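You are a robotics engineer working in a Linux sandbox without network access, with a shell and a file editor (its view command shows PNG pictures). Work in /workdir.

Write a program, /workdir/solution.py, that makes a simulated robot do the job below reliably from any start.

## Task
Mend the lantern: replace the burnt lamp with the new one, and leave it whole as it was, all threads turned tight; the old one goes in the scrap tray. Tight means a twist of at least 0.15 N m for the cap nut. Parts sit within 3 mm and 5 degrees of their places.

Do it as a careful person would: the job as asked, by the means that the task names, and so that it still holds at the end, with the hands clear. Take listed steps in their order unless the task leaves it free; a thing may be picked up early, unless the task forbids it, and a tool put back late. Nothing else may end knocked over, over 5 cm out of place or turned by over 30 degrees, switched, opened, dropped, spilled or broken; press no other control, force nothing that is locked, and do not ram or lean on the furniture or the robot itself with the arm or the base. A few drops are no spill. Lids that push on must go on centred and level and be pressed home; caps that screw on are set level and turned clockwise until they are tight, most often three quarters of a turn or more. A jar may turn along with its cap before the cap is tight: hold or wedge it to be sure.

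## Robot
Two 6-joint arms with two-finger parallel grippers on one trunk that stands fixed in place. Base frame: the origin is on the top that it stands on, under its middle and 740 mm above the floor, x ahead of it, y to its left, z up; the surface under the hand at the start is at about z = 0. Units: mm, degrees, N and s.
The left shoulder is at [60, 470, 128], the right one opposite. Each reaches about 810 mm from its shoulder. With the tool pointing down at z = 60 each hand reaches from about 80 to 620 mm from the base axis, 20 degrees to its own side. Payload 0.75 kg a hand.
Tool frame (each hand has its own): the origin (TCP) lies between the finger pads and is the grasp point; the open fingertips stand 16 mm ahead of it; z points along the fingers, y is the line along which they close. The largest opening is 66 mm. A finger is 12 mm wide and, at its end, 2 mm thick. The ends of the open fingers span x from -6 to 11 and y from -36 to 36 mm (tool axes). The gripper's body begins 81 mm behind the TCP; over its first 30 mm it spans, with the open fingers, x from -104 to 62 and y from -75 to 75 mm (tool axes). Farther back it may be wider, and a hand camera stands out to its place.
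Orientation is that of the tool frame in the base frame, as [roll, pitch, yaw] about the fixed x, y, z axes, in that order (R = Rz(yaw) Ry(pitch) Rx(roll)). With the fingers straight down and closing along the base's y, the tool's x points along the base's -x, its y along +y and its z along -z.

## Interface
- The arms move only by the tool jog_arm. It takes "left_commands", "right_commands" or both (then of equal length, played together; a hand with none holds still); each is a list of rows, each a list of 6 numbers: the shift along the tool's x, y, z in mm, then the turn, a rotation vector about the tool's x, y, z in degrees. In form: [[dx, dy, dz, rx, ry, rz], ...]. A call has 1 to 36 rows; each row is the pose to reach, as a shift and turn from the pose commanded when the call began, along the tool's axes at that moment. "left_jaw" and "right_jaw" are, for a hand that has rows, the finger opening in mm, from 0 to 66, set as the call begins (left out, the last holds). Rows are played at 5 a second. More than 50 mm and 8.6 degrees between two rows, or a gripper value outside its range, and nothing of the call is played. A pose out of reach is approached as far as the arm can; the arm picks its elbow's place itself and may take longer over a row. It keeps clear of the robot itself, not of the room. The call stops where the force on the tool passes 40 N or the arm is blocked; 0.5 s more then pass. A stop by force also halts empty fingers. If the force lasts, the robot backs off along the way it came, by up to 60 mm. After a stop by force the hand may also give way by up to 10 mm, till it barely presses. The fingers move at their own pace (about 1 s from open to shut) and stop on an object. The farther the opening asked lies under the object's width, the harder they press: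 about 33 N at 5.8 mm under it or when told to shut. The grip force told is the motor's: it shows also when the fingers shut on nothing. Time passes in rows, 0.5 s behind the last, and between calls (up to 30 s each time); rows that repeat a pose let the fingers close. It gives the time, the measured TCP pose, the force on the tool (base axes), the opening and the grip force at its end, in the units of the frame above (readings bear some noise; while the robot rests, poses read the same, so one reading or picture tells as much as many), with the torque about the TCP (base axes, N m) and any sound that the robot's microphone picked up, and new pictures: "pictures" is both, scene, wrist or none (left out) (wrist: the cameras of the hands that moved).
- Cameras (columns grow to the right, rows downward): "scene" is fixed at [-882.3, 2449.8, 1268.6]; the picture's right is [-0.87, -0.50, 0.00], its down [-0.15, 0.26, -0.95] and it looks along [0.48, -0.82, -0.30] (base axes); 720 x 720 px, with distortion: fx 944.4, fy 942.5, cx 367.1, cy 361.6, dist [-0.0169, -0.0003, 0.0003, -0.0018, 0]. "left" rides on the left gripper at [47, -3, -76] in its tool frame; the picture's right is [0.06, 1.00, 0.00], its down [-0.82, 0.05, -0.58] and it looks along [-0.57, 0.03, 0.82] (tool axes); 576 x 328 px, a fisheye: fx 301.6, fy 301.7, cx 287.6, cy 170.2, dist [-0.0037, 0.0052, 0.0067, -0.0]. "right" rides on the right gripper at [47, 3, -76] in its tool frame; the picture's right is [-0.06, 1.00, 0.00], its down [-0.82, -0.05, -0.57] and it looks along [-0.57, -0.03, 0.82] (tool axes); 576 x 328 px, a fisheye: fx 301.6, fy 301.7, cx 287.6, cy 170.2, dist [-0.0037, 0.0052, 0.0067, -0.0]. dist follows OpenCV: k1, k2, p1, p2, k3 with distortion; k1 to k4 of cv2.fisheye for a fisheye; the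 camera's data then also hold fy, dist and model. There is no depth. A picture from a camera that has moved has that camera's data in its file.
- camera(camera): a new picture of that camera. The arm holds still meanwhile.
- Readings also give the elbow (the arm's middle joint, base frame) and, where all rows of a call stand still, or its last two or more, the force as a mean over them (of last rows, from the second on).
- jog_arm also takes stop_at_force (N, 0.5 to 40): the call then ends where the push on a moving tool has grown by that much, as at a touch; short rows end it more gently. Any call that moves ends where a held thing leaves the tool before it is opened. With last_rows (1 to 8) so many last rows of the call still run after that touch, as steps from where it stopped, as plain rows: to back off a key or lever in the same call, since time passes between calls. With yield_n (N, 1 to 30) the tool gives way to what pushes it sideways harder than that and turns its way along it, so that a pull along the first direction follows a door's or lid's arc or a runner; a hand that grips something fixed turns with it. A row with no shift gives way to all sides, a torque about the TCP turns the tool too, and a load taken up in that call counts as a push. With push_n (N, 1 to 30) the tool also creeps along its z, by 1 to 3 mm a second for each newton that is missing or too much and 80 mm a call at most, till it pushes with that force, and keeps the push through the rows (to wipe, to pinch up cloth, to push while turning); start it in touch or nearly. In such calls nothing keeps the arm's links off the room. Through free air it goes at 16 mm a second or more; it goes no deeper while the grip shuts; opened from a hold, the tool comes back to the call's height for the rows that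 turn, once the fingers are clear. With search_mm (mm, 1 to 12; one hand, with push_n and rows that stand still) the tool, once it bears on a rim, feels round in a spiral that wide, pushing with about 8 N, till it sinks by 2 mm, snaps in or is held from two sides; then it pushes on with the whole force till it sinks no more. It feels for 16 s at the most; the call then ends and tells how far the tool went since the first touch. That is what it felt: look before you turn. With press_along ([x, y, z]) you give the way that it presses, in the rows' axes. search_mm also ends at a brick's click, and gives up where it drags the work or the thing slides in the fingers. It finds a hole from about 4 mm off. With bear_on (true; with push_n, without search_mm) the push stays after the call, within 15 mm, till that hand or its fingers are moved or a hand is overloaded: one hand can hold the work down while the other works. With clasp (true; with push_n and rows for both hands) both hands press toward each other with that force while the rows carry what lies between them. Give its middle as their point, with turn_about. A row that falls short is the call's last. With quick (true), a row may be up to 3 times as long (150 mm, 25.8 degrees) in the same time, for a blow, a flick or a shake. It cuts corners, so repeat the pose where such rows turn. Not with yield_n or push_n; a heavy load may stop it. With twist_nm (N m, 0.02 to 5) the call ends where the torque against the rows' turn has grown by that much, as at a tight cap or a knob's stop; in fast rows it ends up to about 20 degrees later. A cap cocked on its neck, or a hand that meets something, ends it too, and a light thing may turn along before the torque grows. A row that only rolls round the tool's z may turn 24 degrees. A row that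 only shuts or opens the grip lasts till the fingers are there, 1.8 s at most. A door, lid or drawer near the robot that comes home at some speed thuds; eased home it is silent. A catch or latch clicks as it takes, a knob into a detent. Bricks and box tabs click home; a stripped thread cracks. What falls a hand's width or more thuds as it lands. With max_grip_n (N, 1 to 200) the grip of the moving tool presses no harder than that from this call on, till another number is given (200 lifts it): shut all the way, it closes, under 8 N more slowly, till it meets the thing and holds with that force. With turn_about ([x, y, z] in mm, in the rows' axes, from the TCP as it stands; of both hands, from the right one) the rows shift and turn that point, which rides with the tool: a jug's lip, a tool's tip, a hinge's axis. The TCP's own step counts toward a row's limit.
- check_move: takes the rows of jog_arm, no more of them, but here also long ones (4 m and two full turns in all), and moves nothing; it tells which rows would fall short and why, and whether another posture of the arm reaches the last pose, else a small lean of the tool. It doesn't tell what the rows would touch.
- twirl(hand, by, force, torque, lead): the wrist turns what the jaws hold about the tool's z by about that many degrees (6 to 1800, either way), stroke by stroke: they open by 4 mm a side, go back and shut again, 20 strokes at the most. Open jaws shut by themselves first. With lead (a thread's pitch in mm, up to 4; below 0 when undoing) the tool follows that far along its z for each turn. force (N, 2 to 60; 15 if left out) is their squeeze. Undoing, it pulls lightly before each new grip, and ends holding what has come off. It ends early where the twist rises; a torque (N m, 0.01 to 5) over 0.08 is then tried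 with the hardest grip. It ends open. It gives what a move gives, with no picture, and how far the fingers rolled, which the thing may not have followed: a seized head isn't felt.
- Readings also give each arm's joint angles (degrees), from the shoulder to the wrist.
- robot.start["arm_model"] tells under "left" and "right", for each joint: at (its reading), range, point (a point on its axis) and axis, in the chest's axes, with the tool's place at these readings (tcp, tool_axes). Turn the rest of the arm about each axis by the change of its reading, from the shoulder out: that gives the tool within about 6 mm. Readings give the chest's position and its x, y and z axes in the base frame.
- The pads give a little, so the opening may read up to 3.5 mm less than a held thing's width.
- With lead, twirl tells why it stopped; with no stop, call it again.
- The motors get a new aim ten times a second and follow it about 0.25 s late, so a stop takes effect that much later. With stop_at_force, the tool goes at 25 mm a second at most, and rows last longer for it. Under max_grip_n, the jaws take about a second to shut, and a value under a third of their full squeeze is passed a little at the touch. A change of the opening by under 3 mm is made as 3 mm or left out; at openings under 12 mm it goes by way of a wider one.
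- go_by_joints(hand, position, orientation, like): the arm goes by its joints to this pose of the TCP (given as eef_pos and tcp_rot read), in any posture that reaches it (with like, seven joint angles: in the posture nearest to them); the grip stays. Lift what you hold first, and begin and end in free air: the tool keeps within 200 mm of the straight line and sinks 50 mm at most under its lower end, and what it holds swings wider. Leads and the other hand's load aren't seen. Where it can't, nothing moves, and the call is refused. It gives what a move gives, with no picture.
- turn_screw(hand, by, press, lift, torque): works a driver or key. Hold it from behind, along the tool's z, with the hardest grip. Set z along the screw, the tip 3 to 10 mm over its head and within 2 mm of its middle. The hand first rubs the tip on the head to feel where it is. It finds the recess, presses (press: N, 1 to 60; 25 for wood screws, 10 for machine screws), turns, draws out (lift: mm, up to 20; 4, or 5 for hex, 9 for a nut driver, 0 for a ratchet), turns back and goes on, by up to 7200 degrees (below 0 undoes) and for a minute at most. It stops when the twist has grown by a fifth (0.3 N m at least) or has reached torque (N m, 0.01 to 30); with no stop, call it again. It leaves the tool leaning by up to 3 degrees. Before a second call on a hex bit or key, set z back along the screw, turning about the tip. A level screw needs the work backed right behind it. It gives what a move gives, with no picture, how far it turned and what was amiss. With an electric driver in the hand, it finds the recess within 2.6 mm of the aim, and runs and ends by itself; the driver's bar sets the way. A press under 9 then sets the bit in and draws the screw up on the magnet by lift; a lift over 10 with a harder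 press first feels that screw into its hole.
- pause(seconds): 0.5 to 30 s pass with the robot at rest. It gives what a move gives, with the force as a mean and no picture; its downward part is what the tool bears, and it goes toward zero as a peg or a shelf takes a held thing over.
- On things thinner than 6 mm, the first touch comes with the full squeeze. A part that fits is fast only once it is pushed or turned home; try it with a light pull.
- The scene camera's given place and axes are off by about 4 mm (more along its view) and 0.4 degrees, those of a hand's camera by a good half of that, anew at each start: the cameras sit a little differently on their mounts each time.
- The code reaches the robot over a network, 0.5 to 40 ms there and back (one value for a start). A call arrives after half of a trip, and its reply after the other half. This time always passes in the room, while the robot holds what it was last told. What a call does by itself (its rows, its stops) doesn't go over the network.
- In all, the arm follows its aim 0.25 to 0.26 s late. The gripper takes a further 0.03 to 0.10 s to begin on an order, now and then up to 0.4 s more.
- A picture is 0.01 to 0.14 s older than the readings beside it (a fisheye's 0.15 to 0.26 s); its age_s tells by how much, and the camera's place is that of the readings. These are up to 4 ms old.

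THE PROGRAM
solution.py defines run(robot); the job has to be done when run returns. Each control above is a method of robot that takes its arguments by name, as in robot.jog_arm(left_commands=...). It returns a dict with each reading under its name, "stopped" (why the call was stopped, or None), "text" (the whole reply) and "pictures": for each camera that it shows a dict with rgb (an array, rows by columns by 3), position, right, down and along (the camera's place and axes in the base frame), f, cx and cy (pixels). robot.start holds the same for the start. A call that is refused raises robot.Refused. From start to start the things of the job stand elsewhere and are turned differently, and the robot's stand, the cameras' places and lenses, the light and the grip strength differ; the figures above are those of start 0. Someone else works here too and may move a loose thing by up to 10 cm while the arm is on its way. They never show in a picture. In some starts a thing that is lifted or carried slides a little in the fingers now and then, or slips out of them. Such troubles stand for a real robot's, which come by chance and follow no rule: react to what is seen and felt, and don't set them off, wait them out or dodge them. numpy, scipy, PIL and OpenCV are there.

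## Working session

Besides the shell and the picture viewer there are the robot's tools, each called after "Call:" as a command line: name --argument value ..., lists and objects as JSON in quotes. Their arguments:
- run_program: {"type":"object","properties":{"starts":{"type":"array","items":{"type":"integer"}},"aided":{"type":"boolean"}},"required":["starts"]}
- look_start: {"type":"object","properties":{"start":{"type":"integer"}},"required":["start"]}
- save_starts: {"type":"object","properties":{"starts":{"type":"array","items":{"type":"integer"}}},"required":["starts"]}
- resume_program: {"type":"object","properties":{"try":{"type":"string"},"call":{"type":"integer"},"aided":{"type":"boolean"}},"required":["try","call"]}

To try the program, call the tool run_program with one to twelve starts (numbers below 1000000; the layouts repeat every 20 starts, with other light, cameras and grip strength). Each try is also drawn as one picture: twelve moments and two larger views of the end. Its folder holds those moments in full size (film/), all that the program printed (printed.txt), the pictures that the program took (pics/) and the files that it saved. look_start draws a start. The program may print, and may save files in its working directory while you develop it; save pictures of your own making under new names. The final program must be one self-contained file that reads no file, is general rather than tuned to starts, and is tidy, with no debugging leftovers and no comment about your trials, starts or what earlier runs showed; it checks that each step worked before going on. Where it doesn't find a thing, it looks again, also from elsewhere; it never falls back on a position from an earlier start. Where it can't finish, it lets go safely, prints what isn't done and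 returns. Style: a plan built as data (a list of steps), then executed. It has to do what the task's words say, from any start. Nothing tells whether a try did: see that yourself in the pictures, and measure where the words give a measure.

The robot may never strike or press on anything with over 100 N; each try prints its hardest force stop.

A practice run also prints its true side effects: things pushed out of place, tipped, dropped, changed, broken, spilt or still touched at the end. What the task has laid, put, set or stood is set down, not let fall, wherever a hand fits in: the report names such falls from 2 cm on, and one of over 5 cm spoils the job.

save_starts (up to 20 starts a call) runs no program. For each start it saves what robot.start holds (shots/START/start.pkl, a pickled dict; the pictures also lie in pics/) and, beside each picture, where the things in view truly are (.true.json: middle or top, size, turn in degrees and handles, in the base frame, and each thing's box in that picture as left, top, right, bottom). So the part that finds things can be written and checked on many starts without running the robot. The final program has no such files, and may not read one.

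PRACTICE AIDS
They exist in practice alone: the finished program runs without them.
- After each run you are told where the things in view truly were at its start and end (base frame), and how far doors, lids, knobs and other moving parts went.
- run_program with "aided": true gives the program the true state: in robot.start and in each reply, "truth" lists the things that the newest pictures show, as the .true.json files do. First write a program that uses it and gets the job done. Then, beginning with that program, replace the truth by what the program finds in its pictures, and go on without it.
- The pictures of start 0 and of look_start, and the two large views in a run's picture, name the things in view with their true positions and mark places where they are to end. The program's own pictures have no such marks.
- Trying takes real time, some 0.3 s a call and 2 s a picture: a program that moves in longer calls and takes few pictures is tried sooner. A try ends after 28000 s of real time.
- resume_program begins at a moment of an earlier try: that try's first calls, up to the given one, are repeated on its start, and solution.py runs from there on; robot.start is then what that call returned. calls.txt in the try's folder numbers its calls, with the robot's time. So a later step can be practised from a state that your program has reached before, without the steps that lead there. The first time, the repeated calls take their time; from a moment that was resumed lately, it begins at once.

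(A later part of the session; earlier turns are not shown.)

```bash
cd /workdir && wc -l dev/p*.py dev/h.py dev/dry.py && cat dev/mk.sh && cat dev/p1_geom.py
```

```text
  192 dev/p1_geom.py
  150 dev/p2_view.py
  322 dev/p3_arm.py
   69 dev/p4_eye.py
  134 dev/p5_world.py
   98 dev/p6_search.py
  522 dev/p7_job.py
   84 dev/h.py
   32 dev/dry.py
 1603 total
# sh dev/mk.sh ['python lines']  -> practice build with the logging harness;  sh dev/mk.sh final -> the final file
cd /workdir; cat dev/p[1-9]_*.py > solution.py
if [ "$1" != final ]; then cat dev/h.py >> solution.py; echo "$1" >> solution.py; fi
python3 -c "compile(open('solution.py').read(),'s','exec')"; wc -l solution.py
"""Mend the lantern: take it apart, change the lamp and build it up again."""
import cv2
import numpy as np
from scipy.spatial import ConvexHull
from scipy.spatial.transform import Rotation

# ---------------------------------------------------------------- poses (4 x 4; mm, degrees)

UP = np.array([0.0, 0.0, 1.0])


def pose(shift=(0, 0, 0), turn=(0, 0, 0)):
    matrix = np.eye(4)
    matrix[:3, :3] = cv2.Rodrigues(np.radians(np.asarray(turn, float)))[0]
    matrix[:3, 3] = shift
    return matrix


def turn_of(matrix):
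    return Rotation.from_matrix(matrix[:3, :3]).as_rotvec(degrees=True)


def inverse(matrix):
    result = np.eye(4)
    result[:3, :3] = matrix[:3, :3].T
    result[:3, 3] = -matrix[:3, :3].T @ matrix[:3, 3]
    return result


def step_between(first, second):
    """Shift and turn, in the axes of the first pose, that lead to the second."""
    step = inverse(first) @ second
    return np.r_[step[:3, 3], turn_of(step)]


def stepped(matrix, step):
    return matrix @ pose(step[:3], step[3:])


def carry(matrix, points):
    return np.asarray(points, float) @ matrix[:3, :3].T + matrix[:3, 3]


def upright(x=0.0, y=0.0, z=0.0, yaw=0.0):
    return pose((x, y, z), (0, 0, yaw))


def raised(matrix, height):
    return upright(z=height) @ matrix


def yaw_of(matrix):
    return np.degrees(np.arctan2(matrix[1, 0] - matrix[0, 1], matrix[0, 0] + matrix[1, 1]))


def tilt_of(matrix):
    return np.degrees(np.arccos(np.clip(matrix[2, 2], -1, 1)))


def wrapped(angle, period=360.0):
    return (angle + period / 2) % period - period / 2


def length(vectors):
    return np.linalg.norm(vectors, axis=-1)


def unit(vectors):
    return vectors / np.maximum(length(vectors), 1e-12)[..., None]


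# ---------------------------------------------------------------- shapes


class Turned:
    """A shape round an upright axis; its profile lists (radius, height)."""

    def __init__(self, paint, profile, at=(0, 0), soft=()):
        self.paint, self.profile = paint, np.array(profile, float)
        self.centre = np.array([*at, 0.0])
        points, tangents = [np.zeros((0, 3))], [np.zeros((0, 3))]
        for index, (radius, height) in enumerate(self.profile):
            if radius > 0 and index not in soft:
                count = 24 if radius < 5.3 else 48 if radius < 17.3 else 96 if radius < 41 else 192
                angle = np.arange(count) * 2 * np.pi / count
                x, y = radius * np.cos(angle), radius * np.sin(angle)
                points.append(np.c_[x, y, np.full(count, height)] + self.centre)
                tangents.append(np.c_[-y, x, np.zeros(count)] * 2 * np.pi / count)
        self.points, self.tangents = np.vstack(points), np.vstack(tangents)

    def edges(self, eye):
        """Points on the creases and on the outline, each with the step to its neighbour."""
        eye = eye - self.centre
        distance, bearing = max(np.hypot(*eye[:2]), 1e-6), np.arctan2(eye[1], eye[0])
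        points, tangents = [self.points], [self.tangents]
        for (r0, z0), (r1, z1) in zip(self.profile, self.profile[1:]):
            if abs(z1 - z0) < max(2.6, 0.7 * abs(r1 - r0)):
                continue
            cosine = (r0 + (r1 - r0) * (eye[2] - z0) / (z1 - z0)) / distance
            count = 6 if abs(z1 - z0) < 23.3 else 24
            for side in (-1, 1):
                angle = bearing + side * np.arccos(np.clip(cosine, -1, 1))
                out = np.array([np.cos(angle), np.sin(angle), 0])
                step = ((r1 - r0) * out + (z1 - z0) * UP) / count
                start = self.centre + r0 * out + z0 * UP
                points.append(start + np.outer(np.arange(count) + 0.5, step))
                tangents.append(np.tile(step * (abs(cosine) < 1), (count, 1)))
        return np.vstack(points), np.vstack(tangents)

    def hit(self, eye, rays):
        """How far each ray runs till it meets the shape, and the face that it meets."""
        eye = eye - self.centre
        (r0, z0), (r1, z1) = self.profile[:-1].T, self.profile[1:].T
        dr, dz = r1 - r0, z1 - z0
        flat = (rays[:, :2] ** 2).sum(1)[:, None]
        mixed, rise = (rays[:, :2] @ eye[:2])[:, None], rays[:, 2:]
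        offset = r0 * dz + dr * (eye[2] - z0)
        a = flat * dz ** 2 - (dr * rise) ** 2
        b = mixed * dz ** 2 - offset * dr * rise
        c = eye[:2] @ eye[:2] * dz ** 2 - offset ** 2
        nearest = np.full(a.shape, np.inf)
        with np.errstate(invalid="ignore", divide="ignore"):
            root = np.sqrt(np.where(np.abs(dz) < 0.01, 0, b * b - a * c))
            for run in ((-b - root) / a, (-b + root) / a):
                radius = np.sqrt(flat * run ** 2 + 2 * mixed * run + eye[:2] @ eye[:2]) - r0
                height = eye[2] + rise * run - z0
                share = (radius * dr + height * dz) / (dr ** 2 + dz ** 2)
                on_face = np.abs(radius * dz - height * dr) < 0.05 * np.hypot(dr, dz)
                good = on_face & (share >= 0) & (share <= 1) & (run > 0) & (run < nearest)
                nearest[good] = run[good]
        return nearest.min(1), nearest.argmin(1)


class Block:
    """A box with its sides along the axes."""

    def __init__(self, paint, xs, ys, zs, spacing=3.0):
        self.paint = paint
        self.low, self.high = np.sort(np.array([xs, ys, zs], float), 1).T
        points, tangents = [], []
        for axis, size in enumerate(self.high - self.low):
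            count = max(1, int(size / spacing + 0.37))
            step = np.eye(3)[axis] * size / count
            for sides in ((0, 0), (0, 1), (1, 0), (1, 1)):
                start = np.where(np.insert(sides, axis, 0), self.high, self.low)
                points.append(start + np.outer(np.arange(count) + 0.5, step))
                tangents.append(np.tile(step, (count, 1)))
        self.points, self.tangents = np.vstack(points), np.vstack(tangents)

    def edges(self, eye):
        return self.points, self.tangents

    def hit(self, eye, rays):
        with np.errstate(invalid="ignore", divide="ignore"):
            first, second = (self.low - eye) / rays, (self.high - eye) / rays
        enter, leave = np.minimum(first, second), np.maximum(first, second).min(1)
        run = enter.max(1)
        return np.where((run < leave) & (run > 0), run, np.inf), enter.argmax(1)


class Body:
    """A rigid thing: its shapes and the pose where it is believed to be."""

    def __init__(self, name, shapes, place=None):
        self.name, self.shapes, self.place = name, shapes, place
        self.points = np.vstack([np.zeros((0, 3)), *(shape.points for shape in shapes)])
        self.is_round = all(isinstance(shape, Turned) and not shape.centre.any() for shape in shapes)

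    def doubt(self, across, height, tilt, yaw):
        """The covariance of its pose, in its own axes, for these spreads in those of the room."""
        spread = np.diag([across, across, height, tilt, tilt, yaw]) @ np.kron(np.eye(2), self.place[:3, :3])
        spread[:, 5] *= not self.is_round
        return spread.T @ spread + 1e-4 * np.eye(6)

    def edges(self, eye):
        found = [shape.edges(carry(inverse(self.place), eye)) for shape in self.shapes]
        return np.vstack([f[0] for f in found]), np.vstack([f[1] for f in found])


def cast(bodies, eye, rays):
    """For each ray: its run to the first surface, that surface's paint, face and body."""
    nearest = np.full(len(rays), np.inf)
    paint, face, owner = (np.full(len(rays), -1) for _ in range(3))
    for number, body in enumerate(bodies):
        local_eye, local_rays = carry(inverse(body.place), eye), rays @ body.place[:3, :3]
        for index, shape in enumerate(body.shapes):
            run, which = shape.hit(local_eye, local_rays)
            closer = run < nearest
            nearest[closer], paint[closer], owner[closer] = run[closer], shape.paint, number
            face[closer] = (number * 100 + index) * 100 + which[closer]
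    return nearest, paint, face, owner
```

```bash
cd /workdir && cat dev/p2_view.py dev/p3_arm.py
```

```text
# ---------------------------------------------------------------- pictures

ANY, GREY, WOOD, GREEN, BRASS, RED, BROWN, WHITE, AMBER, STEEL, DARK = range(-1, 10)
FINGER_HULL = np.array([(-1.5, 0, 16.4), (8.3, 0, 16.4), (8.3, 2.2, 16.4), (-29, 7, -60), (-29, 30, -60),
                        (17, 21, -28), (17, 55, -45), (10, 55, -75), (10, 7, -75)])
FINGER_LINES = np.array([[(-1.5, -0.07, 16.35), (-14.4, 3.45, -20)], [(-1.5, -0.07, 16.35), (8.26, -0.07, 16.35)],
                         [(8.26, 2.2, 16.35), (15.7, 17.4, -20)]])


def ramp(value, zero, one):
    return np.clip((value - zero) / (one - zero), 0, 1)


def sample(image, pixels):
    pixels = pixels.astype(np.float32)
    return cv2.remap(image, pixels[..., 0], pixels[..., 1], cv2.INTER_LINEAR)


class View:
    """A picture of a hand's camera, with the pose that it is believed to be taken from."""

    def __init__(self, picture, place):
        self.place = place
        self.focal = np.array([picture["f"], picture["fy"]])
        self.middle = np.array([picture["cx"], picture["cy"]])
        self.lens = np.r_[np.asarray(picture["dist"], float)[::-1], 1.0]
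        self.rgb = picture["rgb"].astype(np.float32)
        self.free = np.zeros(self.rgb.shape[:2], np.float32)
        self.free[3:-3, 3:-3] = 1
        self.tones = self.balance_colours()
        self.paints = self.sort_colours(*self.tones)

    def balance_colours(self):
        """Each pixel's redness and blueness, against those of the grey things, and its brightness."""
        smooth = cv2.GaussianBlur(self.rgb, (0, 0), 0.8)
        logs, bright = np.log(smooth + 6), smooth.mean(2)
        red, blue = logs[..., 0] - logs[..., 1], logs[..., 2] - logs[..., 1]
        plain = (np.hypot(red, blue) < 0.2) & (bright > 80) & (bright < 240)
        if plain.sum() > 2000:
            red, blue = red - np.median(red[plain]), blue - np.median(blue[plain])
        return np.array([red, blue, bright])

    @staticmethod
    def sort_colours(red, blue, bright):
        """How well each pixel suits each paint; the last layer suits anything."""
        neutral = ramp(np.hypot(red, blue), 0.24, 0.12)
        layers = {
            GREY: neutral * ramp(bright, 45, 75),
            WOOD: ramp(red, 0.03, 0.1) * ramp(blue, -0.12, -0.22) * ramp(red, 0.7, 0.5),
            GREEN: np.maximum(ramp(red, -0.06, -0.15) * ramp(blue, -0.62, -0.42), ramp(bright, 40, 25)),
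            BRASS: ramp(blue + np.abs(red), -0.12, -0.26),
            RED: ramp(red + 0.5 * blue, 0.3, 0.55),
            BROWN: ramp(red, 0.1, 0.2) * ramp(blue, -0.08, -0.18) * ramp(bright, 200, 160),
            AMBER: ramp(blue - 0.5 * red, -0.03, -0.07) * ramp(np.hypot(red, blue), 0.5, 0.35),
            WHITE: ramp(np.hypot(red, blue + 0.05), 0.4, 0.2) * ramp(bright, 70, 110),
            STEEL: ramp(np.hypot(red, blue), 0.45, 0.25),
            DARK: ramp(np.hypot(red, blue), 0.4, 0.25) * ramp(bright, 100, 70),
        }
        return np.stack([layers[paint] for paint in sorted(layers)] + [np.ones_like(bright)])

    def lens_pixels(self, points):
        radius = np.maximum(length(points[..., :2]), 1e-9)
        angle = np.arctan2(radius, points[..., 2])
        bent = angle * np.polyval(self.lens, np.minimum(angle, 1.3) ** 2)
        return points[..., :2] * (bent / radius)[..., None] * self.focal + self.middle

    def pixels(self, points):
        return self.lens_pixels(carry(inverse(self.place), points))

    def rays(self, pixels):
        flat = (np.asarray(pixels, float) - self.middle) / self.focal
        angle = bent = length(flat)
        for _ in range(5):
            angle = bent / np.polyval(self.lens, angle ** 2)
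        local = np.concatenate([unit(flat) * np.sin(angle)[..., None], np.cos(angle)[..., None]], -1)
        return local @ self.place[:3, :3].T

    def on_level(self, pixels, height):
        """Where the rays of these pixels meet a level plane."""
        rays, eye = self.rays(pixels), self.place[:3, 3]
        return eye + rays * (height - eye[2]) / np.minimum(rays[..., 2:], -1e-3)

    def shows(self, pixels):
        return sample(self.free, np.atleast_2d(pixels)[None])[0] > 0.99

    def lit(self, pixels):
        return ramp(sample(self.rgb, pixels[None])[0].mean(1), 20, 40)

    def hide_fingers(self, mount, opening, margin):
        """Leave out the pixels that the fingers cover."""
        hidden = np.zeros(self.free.shape, np.uint8)
        shares = np.linspace(0, 1, 9)[:, None, None]
        for side in (-1, 1):
            corners = carry(inverse(mount), (FINGER_HULL + (0, opening / 2, 0)) * (1, side, 1))
            for facet in corners[ConvexHull(corners).simplices]:
                rim = (facet * (1 - shares) + np.roll(facet, -1, 0) * shares).transpose(1, 0, 2)
                cv2.fillPoly(hidden, [self.lens_pixels(rim.reshape(-1, 3)).astype(np.int32)], 1)
        self.free *= 1 - cv2.dilate(hidden, np.ones((2 * margin + 1,) * 2, np.uint8))

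    def outline(self, body, bodies):
        """The body's edge points that are in sight, with the paint on either side of each."""
        eye = self.place[:3, 3]
        points, tangents = body.edges(eye)
        pixels = self.pixels(carry(body.place, points))
        along = (self.pixels(carry(body.place, points + 0.01 * tangents)) - pixels) * 100
        keep = self.shows(pixels) & (length(along) > 0.3)
        points, pixels, along, light = points[keep], pixels[keep], along[keep], self.lit(pixels)[keep]
        normals = unit(along)[:, ::-1] * (1, -1)
        beside = pixels + np.array([-0.05, 0.05, -2.2, 2.2])[:, None, None] * normals
        run, paint, face, _ = (v.reshape(4, -1) for v in cast(bodies, eye, self.rays(beside).reshape(-1, 3)))
        distance = length(carry(body.place, points) - eye)
        own = (np.abs(run[:2] - distance).min(0) < 3.0) & (face[0] != face[1])
        alone = np.where(paint[0] != paint[1], (paint[:2] == paint[2:]).all(0), (face[:2] == face[2:]).all(0))
        keep = own & alone
        density = np.minimum(length(along) / 4, 1) * light
        return points[keep], normals[keep], paint[:2, keep], density[keep]

    def match(self, points, normals, paints, reach):
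        """For each point, the pixel on its normal where the picture has a suitable edge."""
        pixels = self.pixels(points)
        steps = np.arange(-reach - 3.0, reach + 3.1, 0.5)
        line = pixels[:, None] + steps[:, None] * normals[:, None]
        aside = normals[:, None, ::-1] * (1, -1)
        colours = sum(sample(self.rgb, line + k * aside) for k in (-1.5, -0.5, 0.5, 1.5)) / 4
        slope = length(colours[:, 8:-4] + colours[:, 7:-5] - colours[:, 5:-7] - colours[:, 4:-8]) / 3
        columns = np.clip(np.rint(line[..., 0]).astype(int), 0, self.free.shape[1] - 1)
        rows = np.clip(np.rint(line[..., 1]).astype(int), 0, self.free.shape[0] - 1)
        before, after = (self.paints[side[:, None], rows, columns] * self.free[rows, columns] for side in paints)
        suits = np.maximum(before[:, 1:-11], before[:, 3:-9]) * np.maximum(after[:, 11:-1], after[:, 9:-3])
        steps = steps[6:-6]
        peaks = np.zeros(slope.shape, bool)
        peaks[:, 1:-1] = (slope[:, 1:-1] >= slope[:, :-2]) & (slope[:, 1:-1] > slope[:, 2:])
        quality = peaks * suits * ramp(slope, 3, 12)
        best = (quality * np.sqrt(slope) * np.exp(-0.5 * (steps / reach) ** 2)).argmax(1)
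        best, index = np.clip(best, 1, len(steps) - 2), np.arange(len(pixels))
        left, peak, right = (slope[index, best + k] for k in (-1, 0, 1))
        shift = steps[best] + 0.25 * np.clip((right - left) / np.maximum(2 * peak - left - right, 1e-6), -1, 1)
        return pixels + shift[:, None] * normals, quality[index, best]

    def misfit(self, body, points, normals, found):
        """Pixel errors, and their slopes against a step of the camera and one of the body."""
        relative = inverse(self.place) @ body.place
        seen = carry(relative, points)
        pixels = self.lens_pixels(seen)
        slope = ((self.lens_pixels(seen + 0.01 * np.eye(3)[:, None]) - pixels) * normals).sum(2).T * 100
        own = slope @ relative[:3, :3]
        return (((found - pixels) * normals).sum(1), -np.c_[slope, np.radians(np.cross(seen, slope))],
                np.c_[own, np.radians(np.cross(points, own))])


# ---------------------------------------------------------------- the arm

JOINTS = [0, 1, 3, 4, 5, 6]
STIFFNESS = np.radians([76.0, 290.0, 205.0, 14.0, 23.0, 6.0])  # N m per degree, against a load
FELT_STIFFNESS = np.radians([40.0, 112.0, 115.0, 12.0, 43.0, 8.0])  # as the readings show it in free air
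FRICTION_LAG = np.array([0.19, 0.68, 0.42, 0.18, 0.2, 0.15])  # degrees by which a moving joint trails
STATION, OFFSETS, MOUNT, FLEX = slice(0, 6), slice(6, 12), slice(12, 18), slice(18, 21)
ERROR_MEAN = np.r_[np.zeros(18), 0.0, -0.18, 0.0]
ERROR_SPREAD = np.r_[30, 30, 2, 0.5, 0.5, 10, 0.1, 1.5, 1.5, 5, 2, 1.5, 2.0, 2.0, 3.0, 0.18, 0.18, 0.2,
                     0.04, 0.08, 0.08]
VIEW_NOISE = np.array([0.2, 0.2, 0.2, 0.06, 0.06, 0.06])


class Trouble(Exception):
    """A step did not work."""


def adjoint(matrix):
    """Maps a small step at a pose to the same step at that pose times the matrix."""
    back = matrix[:3, :3].T
    result = np.kron(np.eye(2), back)
    result[:3, 3:] = back @ np.radians(np.cross(np.eye(3), matrix[:3, 3])).T
    return result


class Arm:
    """One arm. Poses are true ones in the board's frame: its errors are learnt from its pictures."""

    def __init__(self, robot, side):
        self.robot, self.side = robot, side
        model = robot.start["arm_model"][side]
        chest = np.array(robot.start["chest position"])
        self.home = np.array(model["at"])[JOINTS]
        self.limits = np.array(model["range"])[JOINTS]
        self.pivots = np.array(model["point"])[JOINTS] + chest
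        self.axes = unit(np.array(model["axis"])[JOINTS])
        self.home_pose = self.pose_in(robot.start)
        picture = robot.start["pictures"][side]
        camera = pose(picture["position"], turn_of(np.c_[picture["right"], picture["down"], picture["along"]]))
        self.given_mount = inverse(self.home_pose) @ camera
        self.foot = upright(*self.pivots[0, :2])
        self.reply, self.joints, self.command, self.heard = robot.start, self.home, self.home, ""
        self.start_learning(np.eye(4))

    # -- kinematics

    def pose_in(self, reply):
        turn = Rotation.from_euler("xyz", reply[self.side + "_tcp_rot"], degrees=True)
        return pose(reply[self.side + "_eef_pos"], turn.as_rotvec(degrees=True))

    def chain(self, joints):
        """The tool's pose, its step for a degree of each joint, and the joints' axes and pivots."""
        link, axes, pivots = np.eye(4), np.empty((6, 3)), np.empty((6, 3))
        for index, angle in enumerate(joints - self.home):
            axes[index], pivots[index] = link[:3, :3] @ self.axes[index], carry(link, self.pivots[index])
            turn = pose(turn=self.axes[index] * angle)
            turn[:3, 3] = self.pivots[index] - turn[:3, :3] @ self.pivots[index]
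            link = link @ turn
        tool = link @ self.home_pose
        slopes = np.c_[np.radians(np.cross(axes, tool[:3, 3] - pivots)) @ tool[:3, :3], axes @ tool[:3, :3]].T
        return tool, slopes, axes, pivots

    def own_load(self, joints):
        """Rough torques of the links' weight on the three joints that bend under it."""
        tool, _, axes, pivots = self.chain(joints)
        ends = np.vstack([pivots[[1, 2, 4]], tool[:3, 3]])
        middles = (ends[:-1] + ends[1:]) / 2
        load = np.zeros((6, 3))
        for k, joint in enumerate((1, 2, 4)):
            load[joint, k] = np.cross(middles[k:] - ends[k], -0.0087 * UP).sum(0) @ axes[joint]
        return load

    def true_chain(self, joints, load=None):
        load = self.own_load(joints) if load is None else load
        tool, slopes, _, _ = self.chain(joints + self.errors[OFFSETS] + load @ self.errors[FLEX])
        return self.base @ tool, slopes

    @property
    def base(self):
        return stepped(self.given_station, self.errors[STATION]) @ inverse(self.foot)

    @property
    def shoulder(self):
        return carry(self.base, self.pivots[1])

    @property
    def mount(self):
        return stepped(self.given_mount, self.errors[MOUNT])

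    @property
    def tool(self):
        return self.true_chain(self.joints)[0]

    @property
    def opening(self):
        return self.reply[self.side + "_grip_width"]

    @property
    def upward_force(self):
        return self.reply[self.side + "_contact_force"][2]

    @property
    def twist(self):
        return self.reply[self.side + "_torque"][2]

    def solve(self, target, joints, chain=None):
        """Joint readings near the given ones that reach the target, or None."""
        for _ in range(40):
            tool, slopes = (chain or self.true_chain)(joints)[:2]
            change = np.linalg.solve(slopes.T @ slopes + 1e-6 * np.eye(6), slopes.T @ step_between(tool, target))
            joints = joints + change * min(1, 20 / max(np.abs(change).max(), 1e-9))
            if np.abs(change).max() < 0.003:
                return joints
        return None

    # -- learning the errors

    def start_learning(self, base):
        """Forget all that was learnt, and begin from this guess at the pose of the robot's base."""
        self.given_station = base @ self.foot
        self.errors, self.doubt = ERROR_MEAN.copy(), np.diag(ERROR_SPREAD ** 2)
        self.sightings, self.mount_sightings = [], []

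    def camera_model(self, joints, load):
        tool, slopes = self.true_chain(joints, load)
        camera = tool @ self.mount
        by_joints = adjoint(self.mount) @ slopes
        by_station = adjoint(inverse(self.base @ self.foot) @ camera)
        return camera, np.c_[by_station, by_joints, np.eye(6), by_joints @ load]

    def camera_belief(self):
        camera, slopes = self.camera_model(self.joints, self.own_load(self.joints))
        return camera, slopes @ self.doubt @ slopes.T + np.diag(VIEW_NOISE ** 2)

    def learn(self, camera, weight, pull):
        """Add what a picture tells of the camera's pose (a quadratic round that pose) and fit anew."""
        soften = np.linalg.inv(np.eye(6) + weight * VIEW_NOISE ** 2)
        self.sightings.append((self.joints, self.own_load(self.joints), camera, soften @ weight, soften @ pull))
        self.refit()

    def refit(self):
        for _ in range(3 if len(self.sightings) < 10 else 1):
            total = np.diag(ERROR_SPREAD ** -2.0)
            push = total @ (ERROR_MEAN - self.errors)
            for joints, load, camera, weight, pull in self.sightings:
                expected, slopes = self.camera_model(joints, load)
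                force = pull + weight @ step_between(expected, camera)
                trust = 1 / (1 + force @ np.linalg.solve(weight + 0.01 * np.eye(6), force) / 40)
                trust = trust if len(self.sightings) > 7 else 1
                total += trust * slopes.T @ weight @ slopes
                push += trust * slopes.T @ force
            for mount, weight in self.mount_sightings:
                total[MOUNT, MOUNT] += weight
                push[MOUNT] += weight @ step_between(self.mount, mount)
            self.doubt = np.linalg.inv(total)
            self.errors = self.errors + self.doubt @ push

    # -- moving

    def take(self, reply):
        self.reply = reply
        self.heard += str(reply.get("heard", ""))
        rough = np.array(reply[self.side + "_joint angles"])[JOINTS]
        fine = self.solve(self.pose_in(reply), rough, self.chain)
        self.joints = rough if fine is None or np.abs(fine - rough).max() > 1 else fine
        return reply

    def felt_lag(self):
        """How far each joint's command lies ahead of it, reckoned from the motors' torque."""
        _, _, axes, pivots = self.chain(self.joints)
        force = self.reply.get(self.side + "_mean force", self.reply[self.side + "_contact_force"])
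        torques = np.r_[np.cross(axes[:3], pivots[4] - pivots[:3]) @ force / 1000,
                        axes[3:] @ self.reply[self.side + "_torque"]]
        return -torques / FELT_STIFFNESS

    def play(self, commands, jaw=None, **options):
        """Send a row for each set of joint commands."""
        for first in range(0, len(commands), 36):
            batch = commands[first:first + 36]
            origin = self.chain(self.command)[0]
            arguments = {self.side + "_commands": [step_between(origin, self.chain(c)[0]).tolist() for c in batch]}
            if jaw is not None:
                arguments[self.side + "_jaw"] = float(jaw)
            reply = self.take(self.robot.jog_arm(**arguments, **options))
            self.command = batch[-1]
            if reply["stopped"] or "out of reach" in reply["text"]:
                self.command = self.joints
                if "torque grew" in reply["text"]:
                    break
                raise Trouble(f"the {self.side} arm stopped: {reply['stopped'] or 'out of reach'}")
        return reply

    def in_free_air(self):
        """With nothing touched, no command can lie farther off than friction allows."""
        lag = self.command - self.joints
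        lag = lag + np.array([0, 0.25, 0.25, 0, 0.25, 0]) * (self.felt_lag() - lag)
        self.command = self.joints + np.clip(lag, -1.2 * FRICTION_LAG, 1.2 * FRICTION_LAG)

    def route(self, targets, pace):
        """Joint readings along straight lines through the targets, eased at both ends of each."""
        joints, path = self.joints, []
        for target in targets:
            start = self.true_chain(joints)[0]
            lean = Rotation.align_vectors([target[:3, 2]], [start[:3, 2]])[0].as_rotvec(degrees=True)
            shift = target[:3, 3] - start[:3, 3]
            unrolled = pose(target[:3, 3], lean) @ pose(turn=turn_of(start))
            end = self.solve(unrolled, joints)
            if end is None:
                raise Trouble("a place is out of the arm's reach")
            sense = np.sign(self.axes[5] @ self.home_pose[:3, 2])
            roll = sense * (wrapped(end[5] + sense * step_between(unrolled, target)[5]) - end[5])
            count = int(np.ceil(1.3 * max(length(shift) / pace, (length(lean) + abs(roll)) / 7.0, 0.1)))
            for share in np.arange(1, count + 1) / count:
                share -= 0.3 * np.sin(2 * np.pi * share) / (2 * np.pi)
                between = pose(start[:3, 3] + share * shift, share * lean) @ pose(turn=turn_of(start))
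                joints = self.solve(between @ upright(yaw=share * roll), joints)
                if joints is None or np.any(joints < self.limits[:, 0]) or np.any(joints > self.limits[:, 1]):
                    raise Trouble("a way is out of the arm's reach")
                path.append(joints)
        return path

    def within_reach(self, tool):
        """The pose, drawn toward the shoulder if it lies too far out."""
        span = 0.965 * length(np.diff(self.pivots[[1, 2, 4]], axis=0)).sum()
        wrist = carry(tool @ inverse(self.home_pose), self.pivots[4]) - self.shoulder
        excess = length(wrist[:2]) - np.sqrt(span ** 2 - wrist[2] ** 2)
        return upright(*-unit(wrist[:2]) * max(0, excess)) @ tool

    def at_least(self, tool, height):
        return tool if tool[2, 3] >= height else self.within_reach(raised(tool, height - tool[2, 3]))

    def reaches(self, *targets):
        try:
            return bool(self.route(targets, 150.0))
        except Trouble:
            return False

    def led(self, path):
        """Commands that run ahead of the path by each joint's lag."""
        moves = np.diff([self.joints] + path, axis=0)
        return [joints + FRICTION_LAG * np.clip(move / 0.08, -1, 1) for joints, move in zip(path, moves)]

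    def travel(self, *targets, pace=35.0, **options):
        path = self.route(targets, pace)
        commands = self.led(path)
        reply = self.play(commands + [commands[-1], path[-1]], **options)
        self.in_free_air()
        return reply

    def settle(self, target, across, along=1.2, tip=(0, 0, 0)):
        """Close in on a pose in free air, as judged at the tip. The big joints stick, so the wrist takes the last bit."""
        weights, tip = np.array([1, 1, 1, 0.7, 0.7, 1]), pose(tip)
        for leeway in 1 + np.linspace(0, 1, 12) ** 2:
            tool, slopes = self.true_chain(self.joints)
            error, slopes = step_between(tool @ tip, target @ tip), adjoint(tip) @ slopes
            if max(length(error[:2]) / across, abs(error[2]) / along, length(error[3:]) / (0.5 + across)) < leeway:
                break
            change = np.linalg.solve(slopes, error)
            used = np.abs(change) >= np.array([0.12, 0.25, 0.1 * along, 0, 0, 0])
            for _ in range(2):
                change[:] = 0
                change[used] = np.linalg.lstsq(slopes[:, used] * weights[:, None], error * weights, rcond=None)[0]
                used[2] |= abs((error - slopes @ change)[2]) > 0.7 * along
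            goal = self.joints + change
            push = goal + FRICTION_LAG * np.clip(change / 0.03, -1, 1)
            self.play([push, push, push, goal])
            self.in_free_air()

    def ease_to(self, command, rows=2):
        """Take the commands, rather than the tool, steadily to new values."""
        step = step_between(self.chain(self.command)[0], self.chain(command)[0])
        rows = max(rows, 1 + int(length(step[:3]) / 15 + length(step[3:]) / 4))
        return self.play(list(np.linspace(self.command, command, rows + 1)[1:]))

    def press(self, force):
        """Let the commands run so far ahead that the tool presses with this force."""
        tool, slopes = self.true_chain(self.joints)
        torques = np.degrees(np.asarray(force, float) @ tool[:3, :3] @ slopes[:3]) / 1000
        return self.ease_to(self.joints + torques / STIFFNESS, 3)

    def relax(self):
        self.press((0, 0, 0))

    def lift_by(self, height):
        """The change of the joints that takes the tool straight up."""
        return self.route([raised(self.tool, height)], 100.0)[-1] - self.joints

    def swung(self, joints, height):
        """The joints after the shoulder alone has raised the tool by this much."""
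        tool, slopes = self.true_chain(joints)
        return joints + np.eye(6)[1] * height / (tool[2, :3] @ slopes[:3, 1])

    def dip_through(self, entry, tip):
        """Line up over this pose, then pass it by the shoulder alone, so that the tool does not stray sideways."""
        self.travel(raised(entry, 4), pace=5)
        self.settle(self.true_chain(self.swung(self.route([entry], 100.0)[-1], 2.5))[0], across=0.4, tip=tip)
        command = self.command.copy()
        command[1] = self.swung(self.joints, -8)[1] + 0.75 * FRICTION_LAG[1]
        self.play([*np.linspace(self.command, command, 6)[1:], command])
        return self.tool[2, 3] < entry[2, 3] - 2.5

    def roll_to(self, angle, **options):
        count = 1 + int(abs(angle - self.command[5]) / 23)
        angles = np.linspace(self.command[5], angle, count + 1)[1:]
        return self.play([np.r_[self.command[:5], a] for a in angles], **options)

    def grip(self, jaw):
        self.play([self.command] * 3, jaw=jaw)

    def picture(self):
        self.play([self.command])
        return self.robot.camera(camera=self.side)["pictures"][self.side]


def pointing(x, y, z, yaw=0.0, lean=0.0):
    """The tool's pose with the fingers down, or leaning toward where its camera looks (along x at yaw 0)."""
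    return upright(x, y, z, yaw) @ pose(turn=(0, 180 - lean, 0))


def heading_of(tool):
    return np.degrees(np.arctan2(-tool[0, 1], tool[1, 1]))
```

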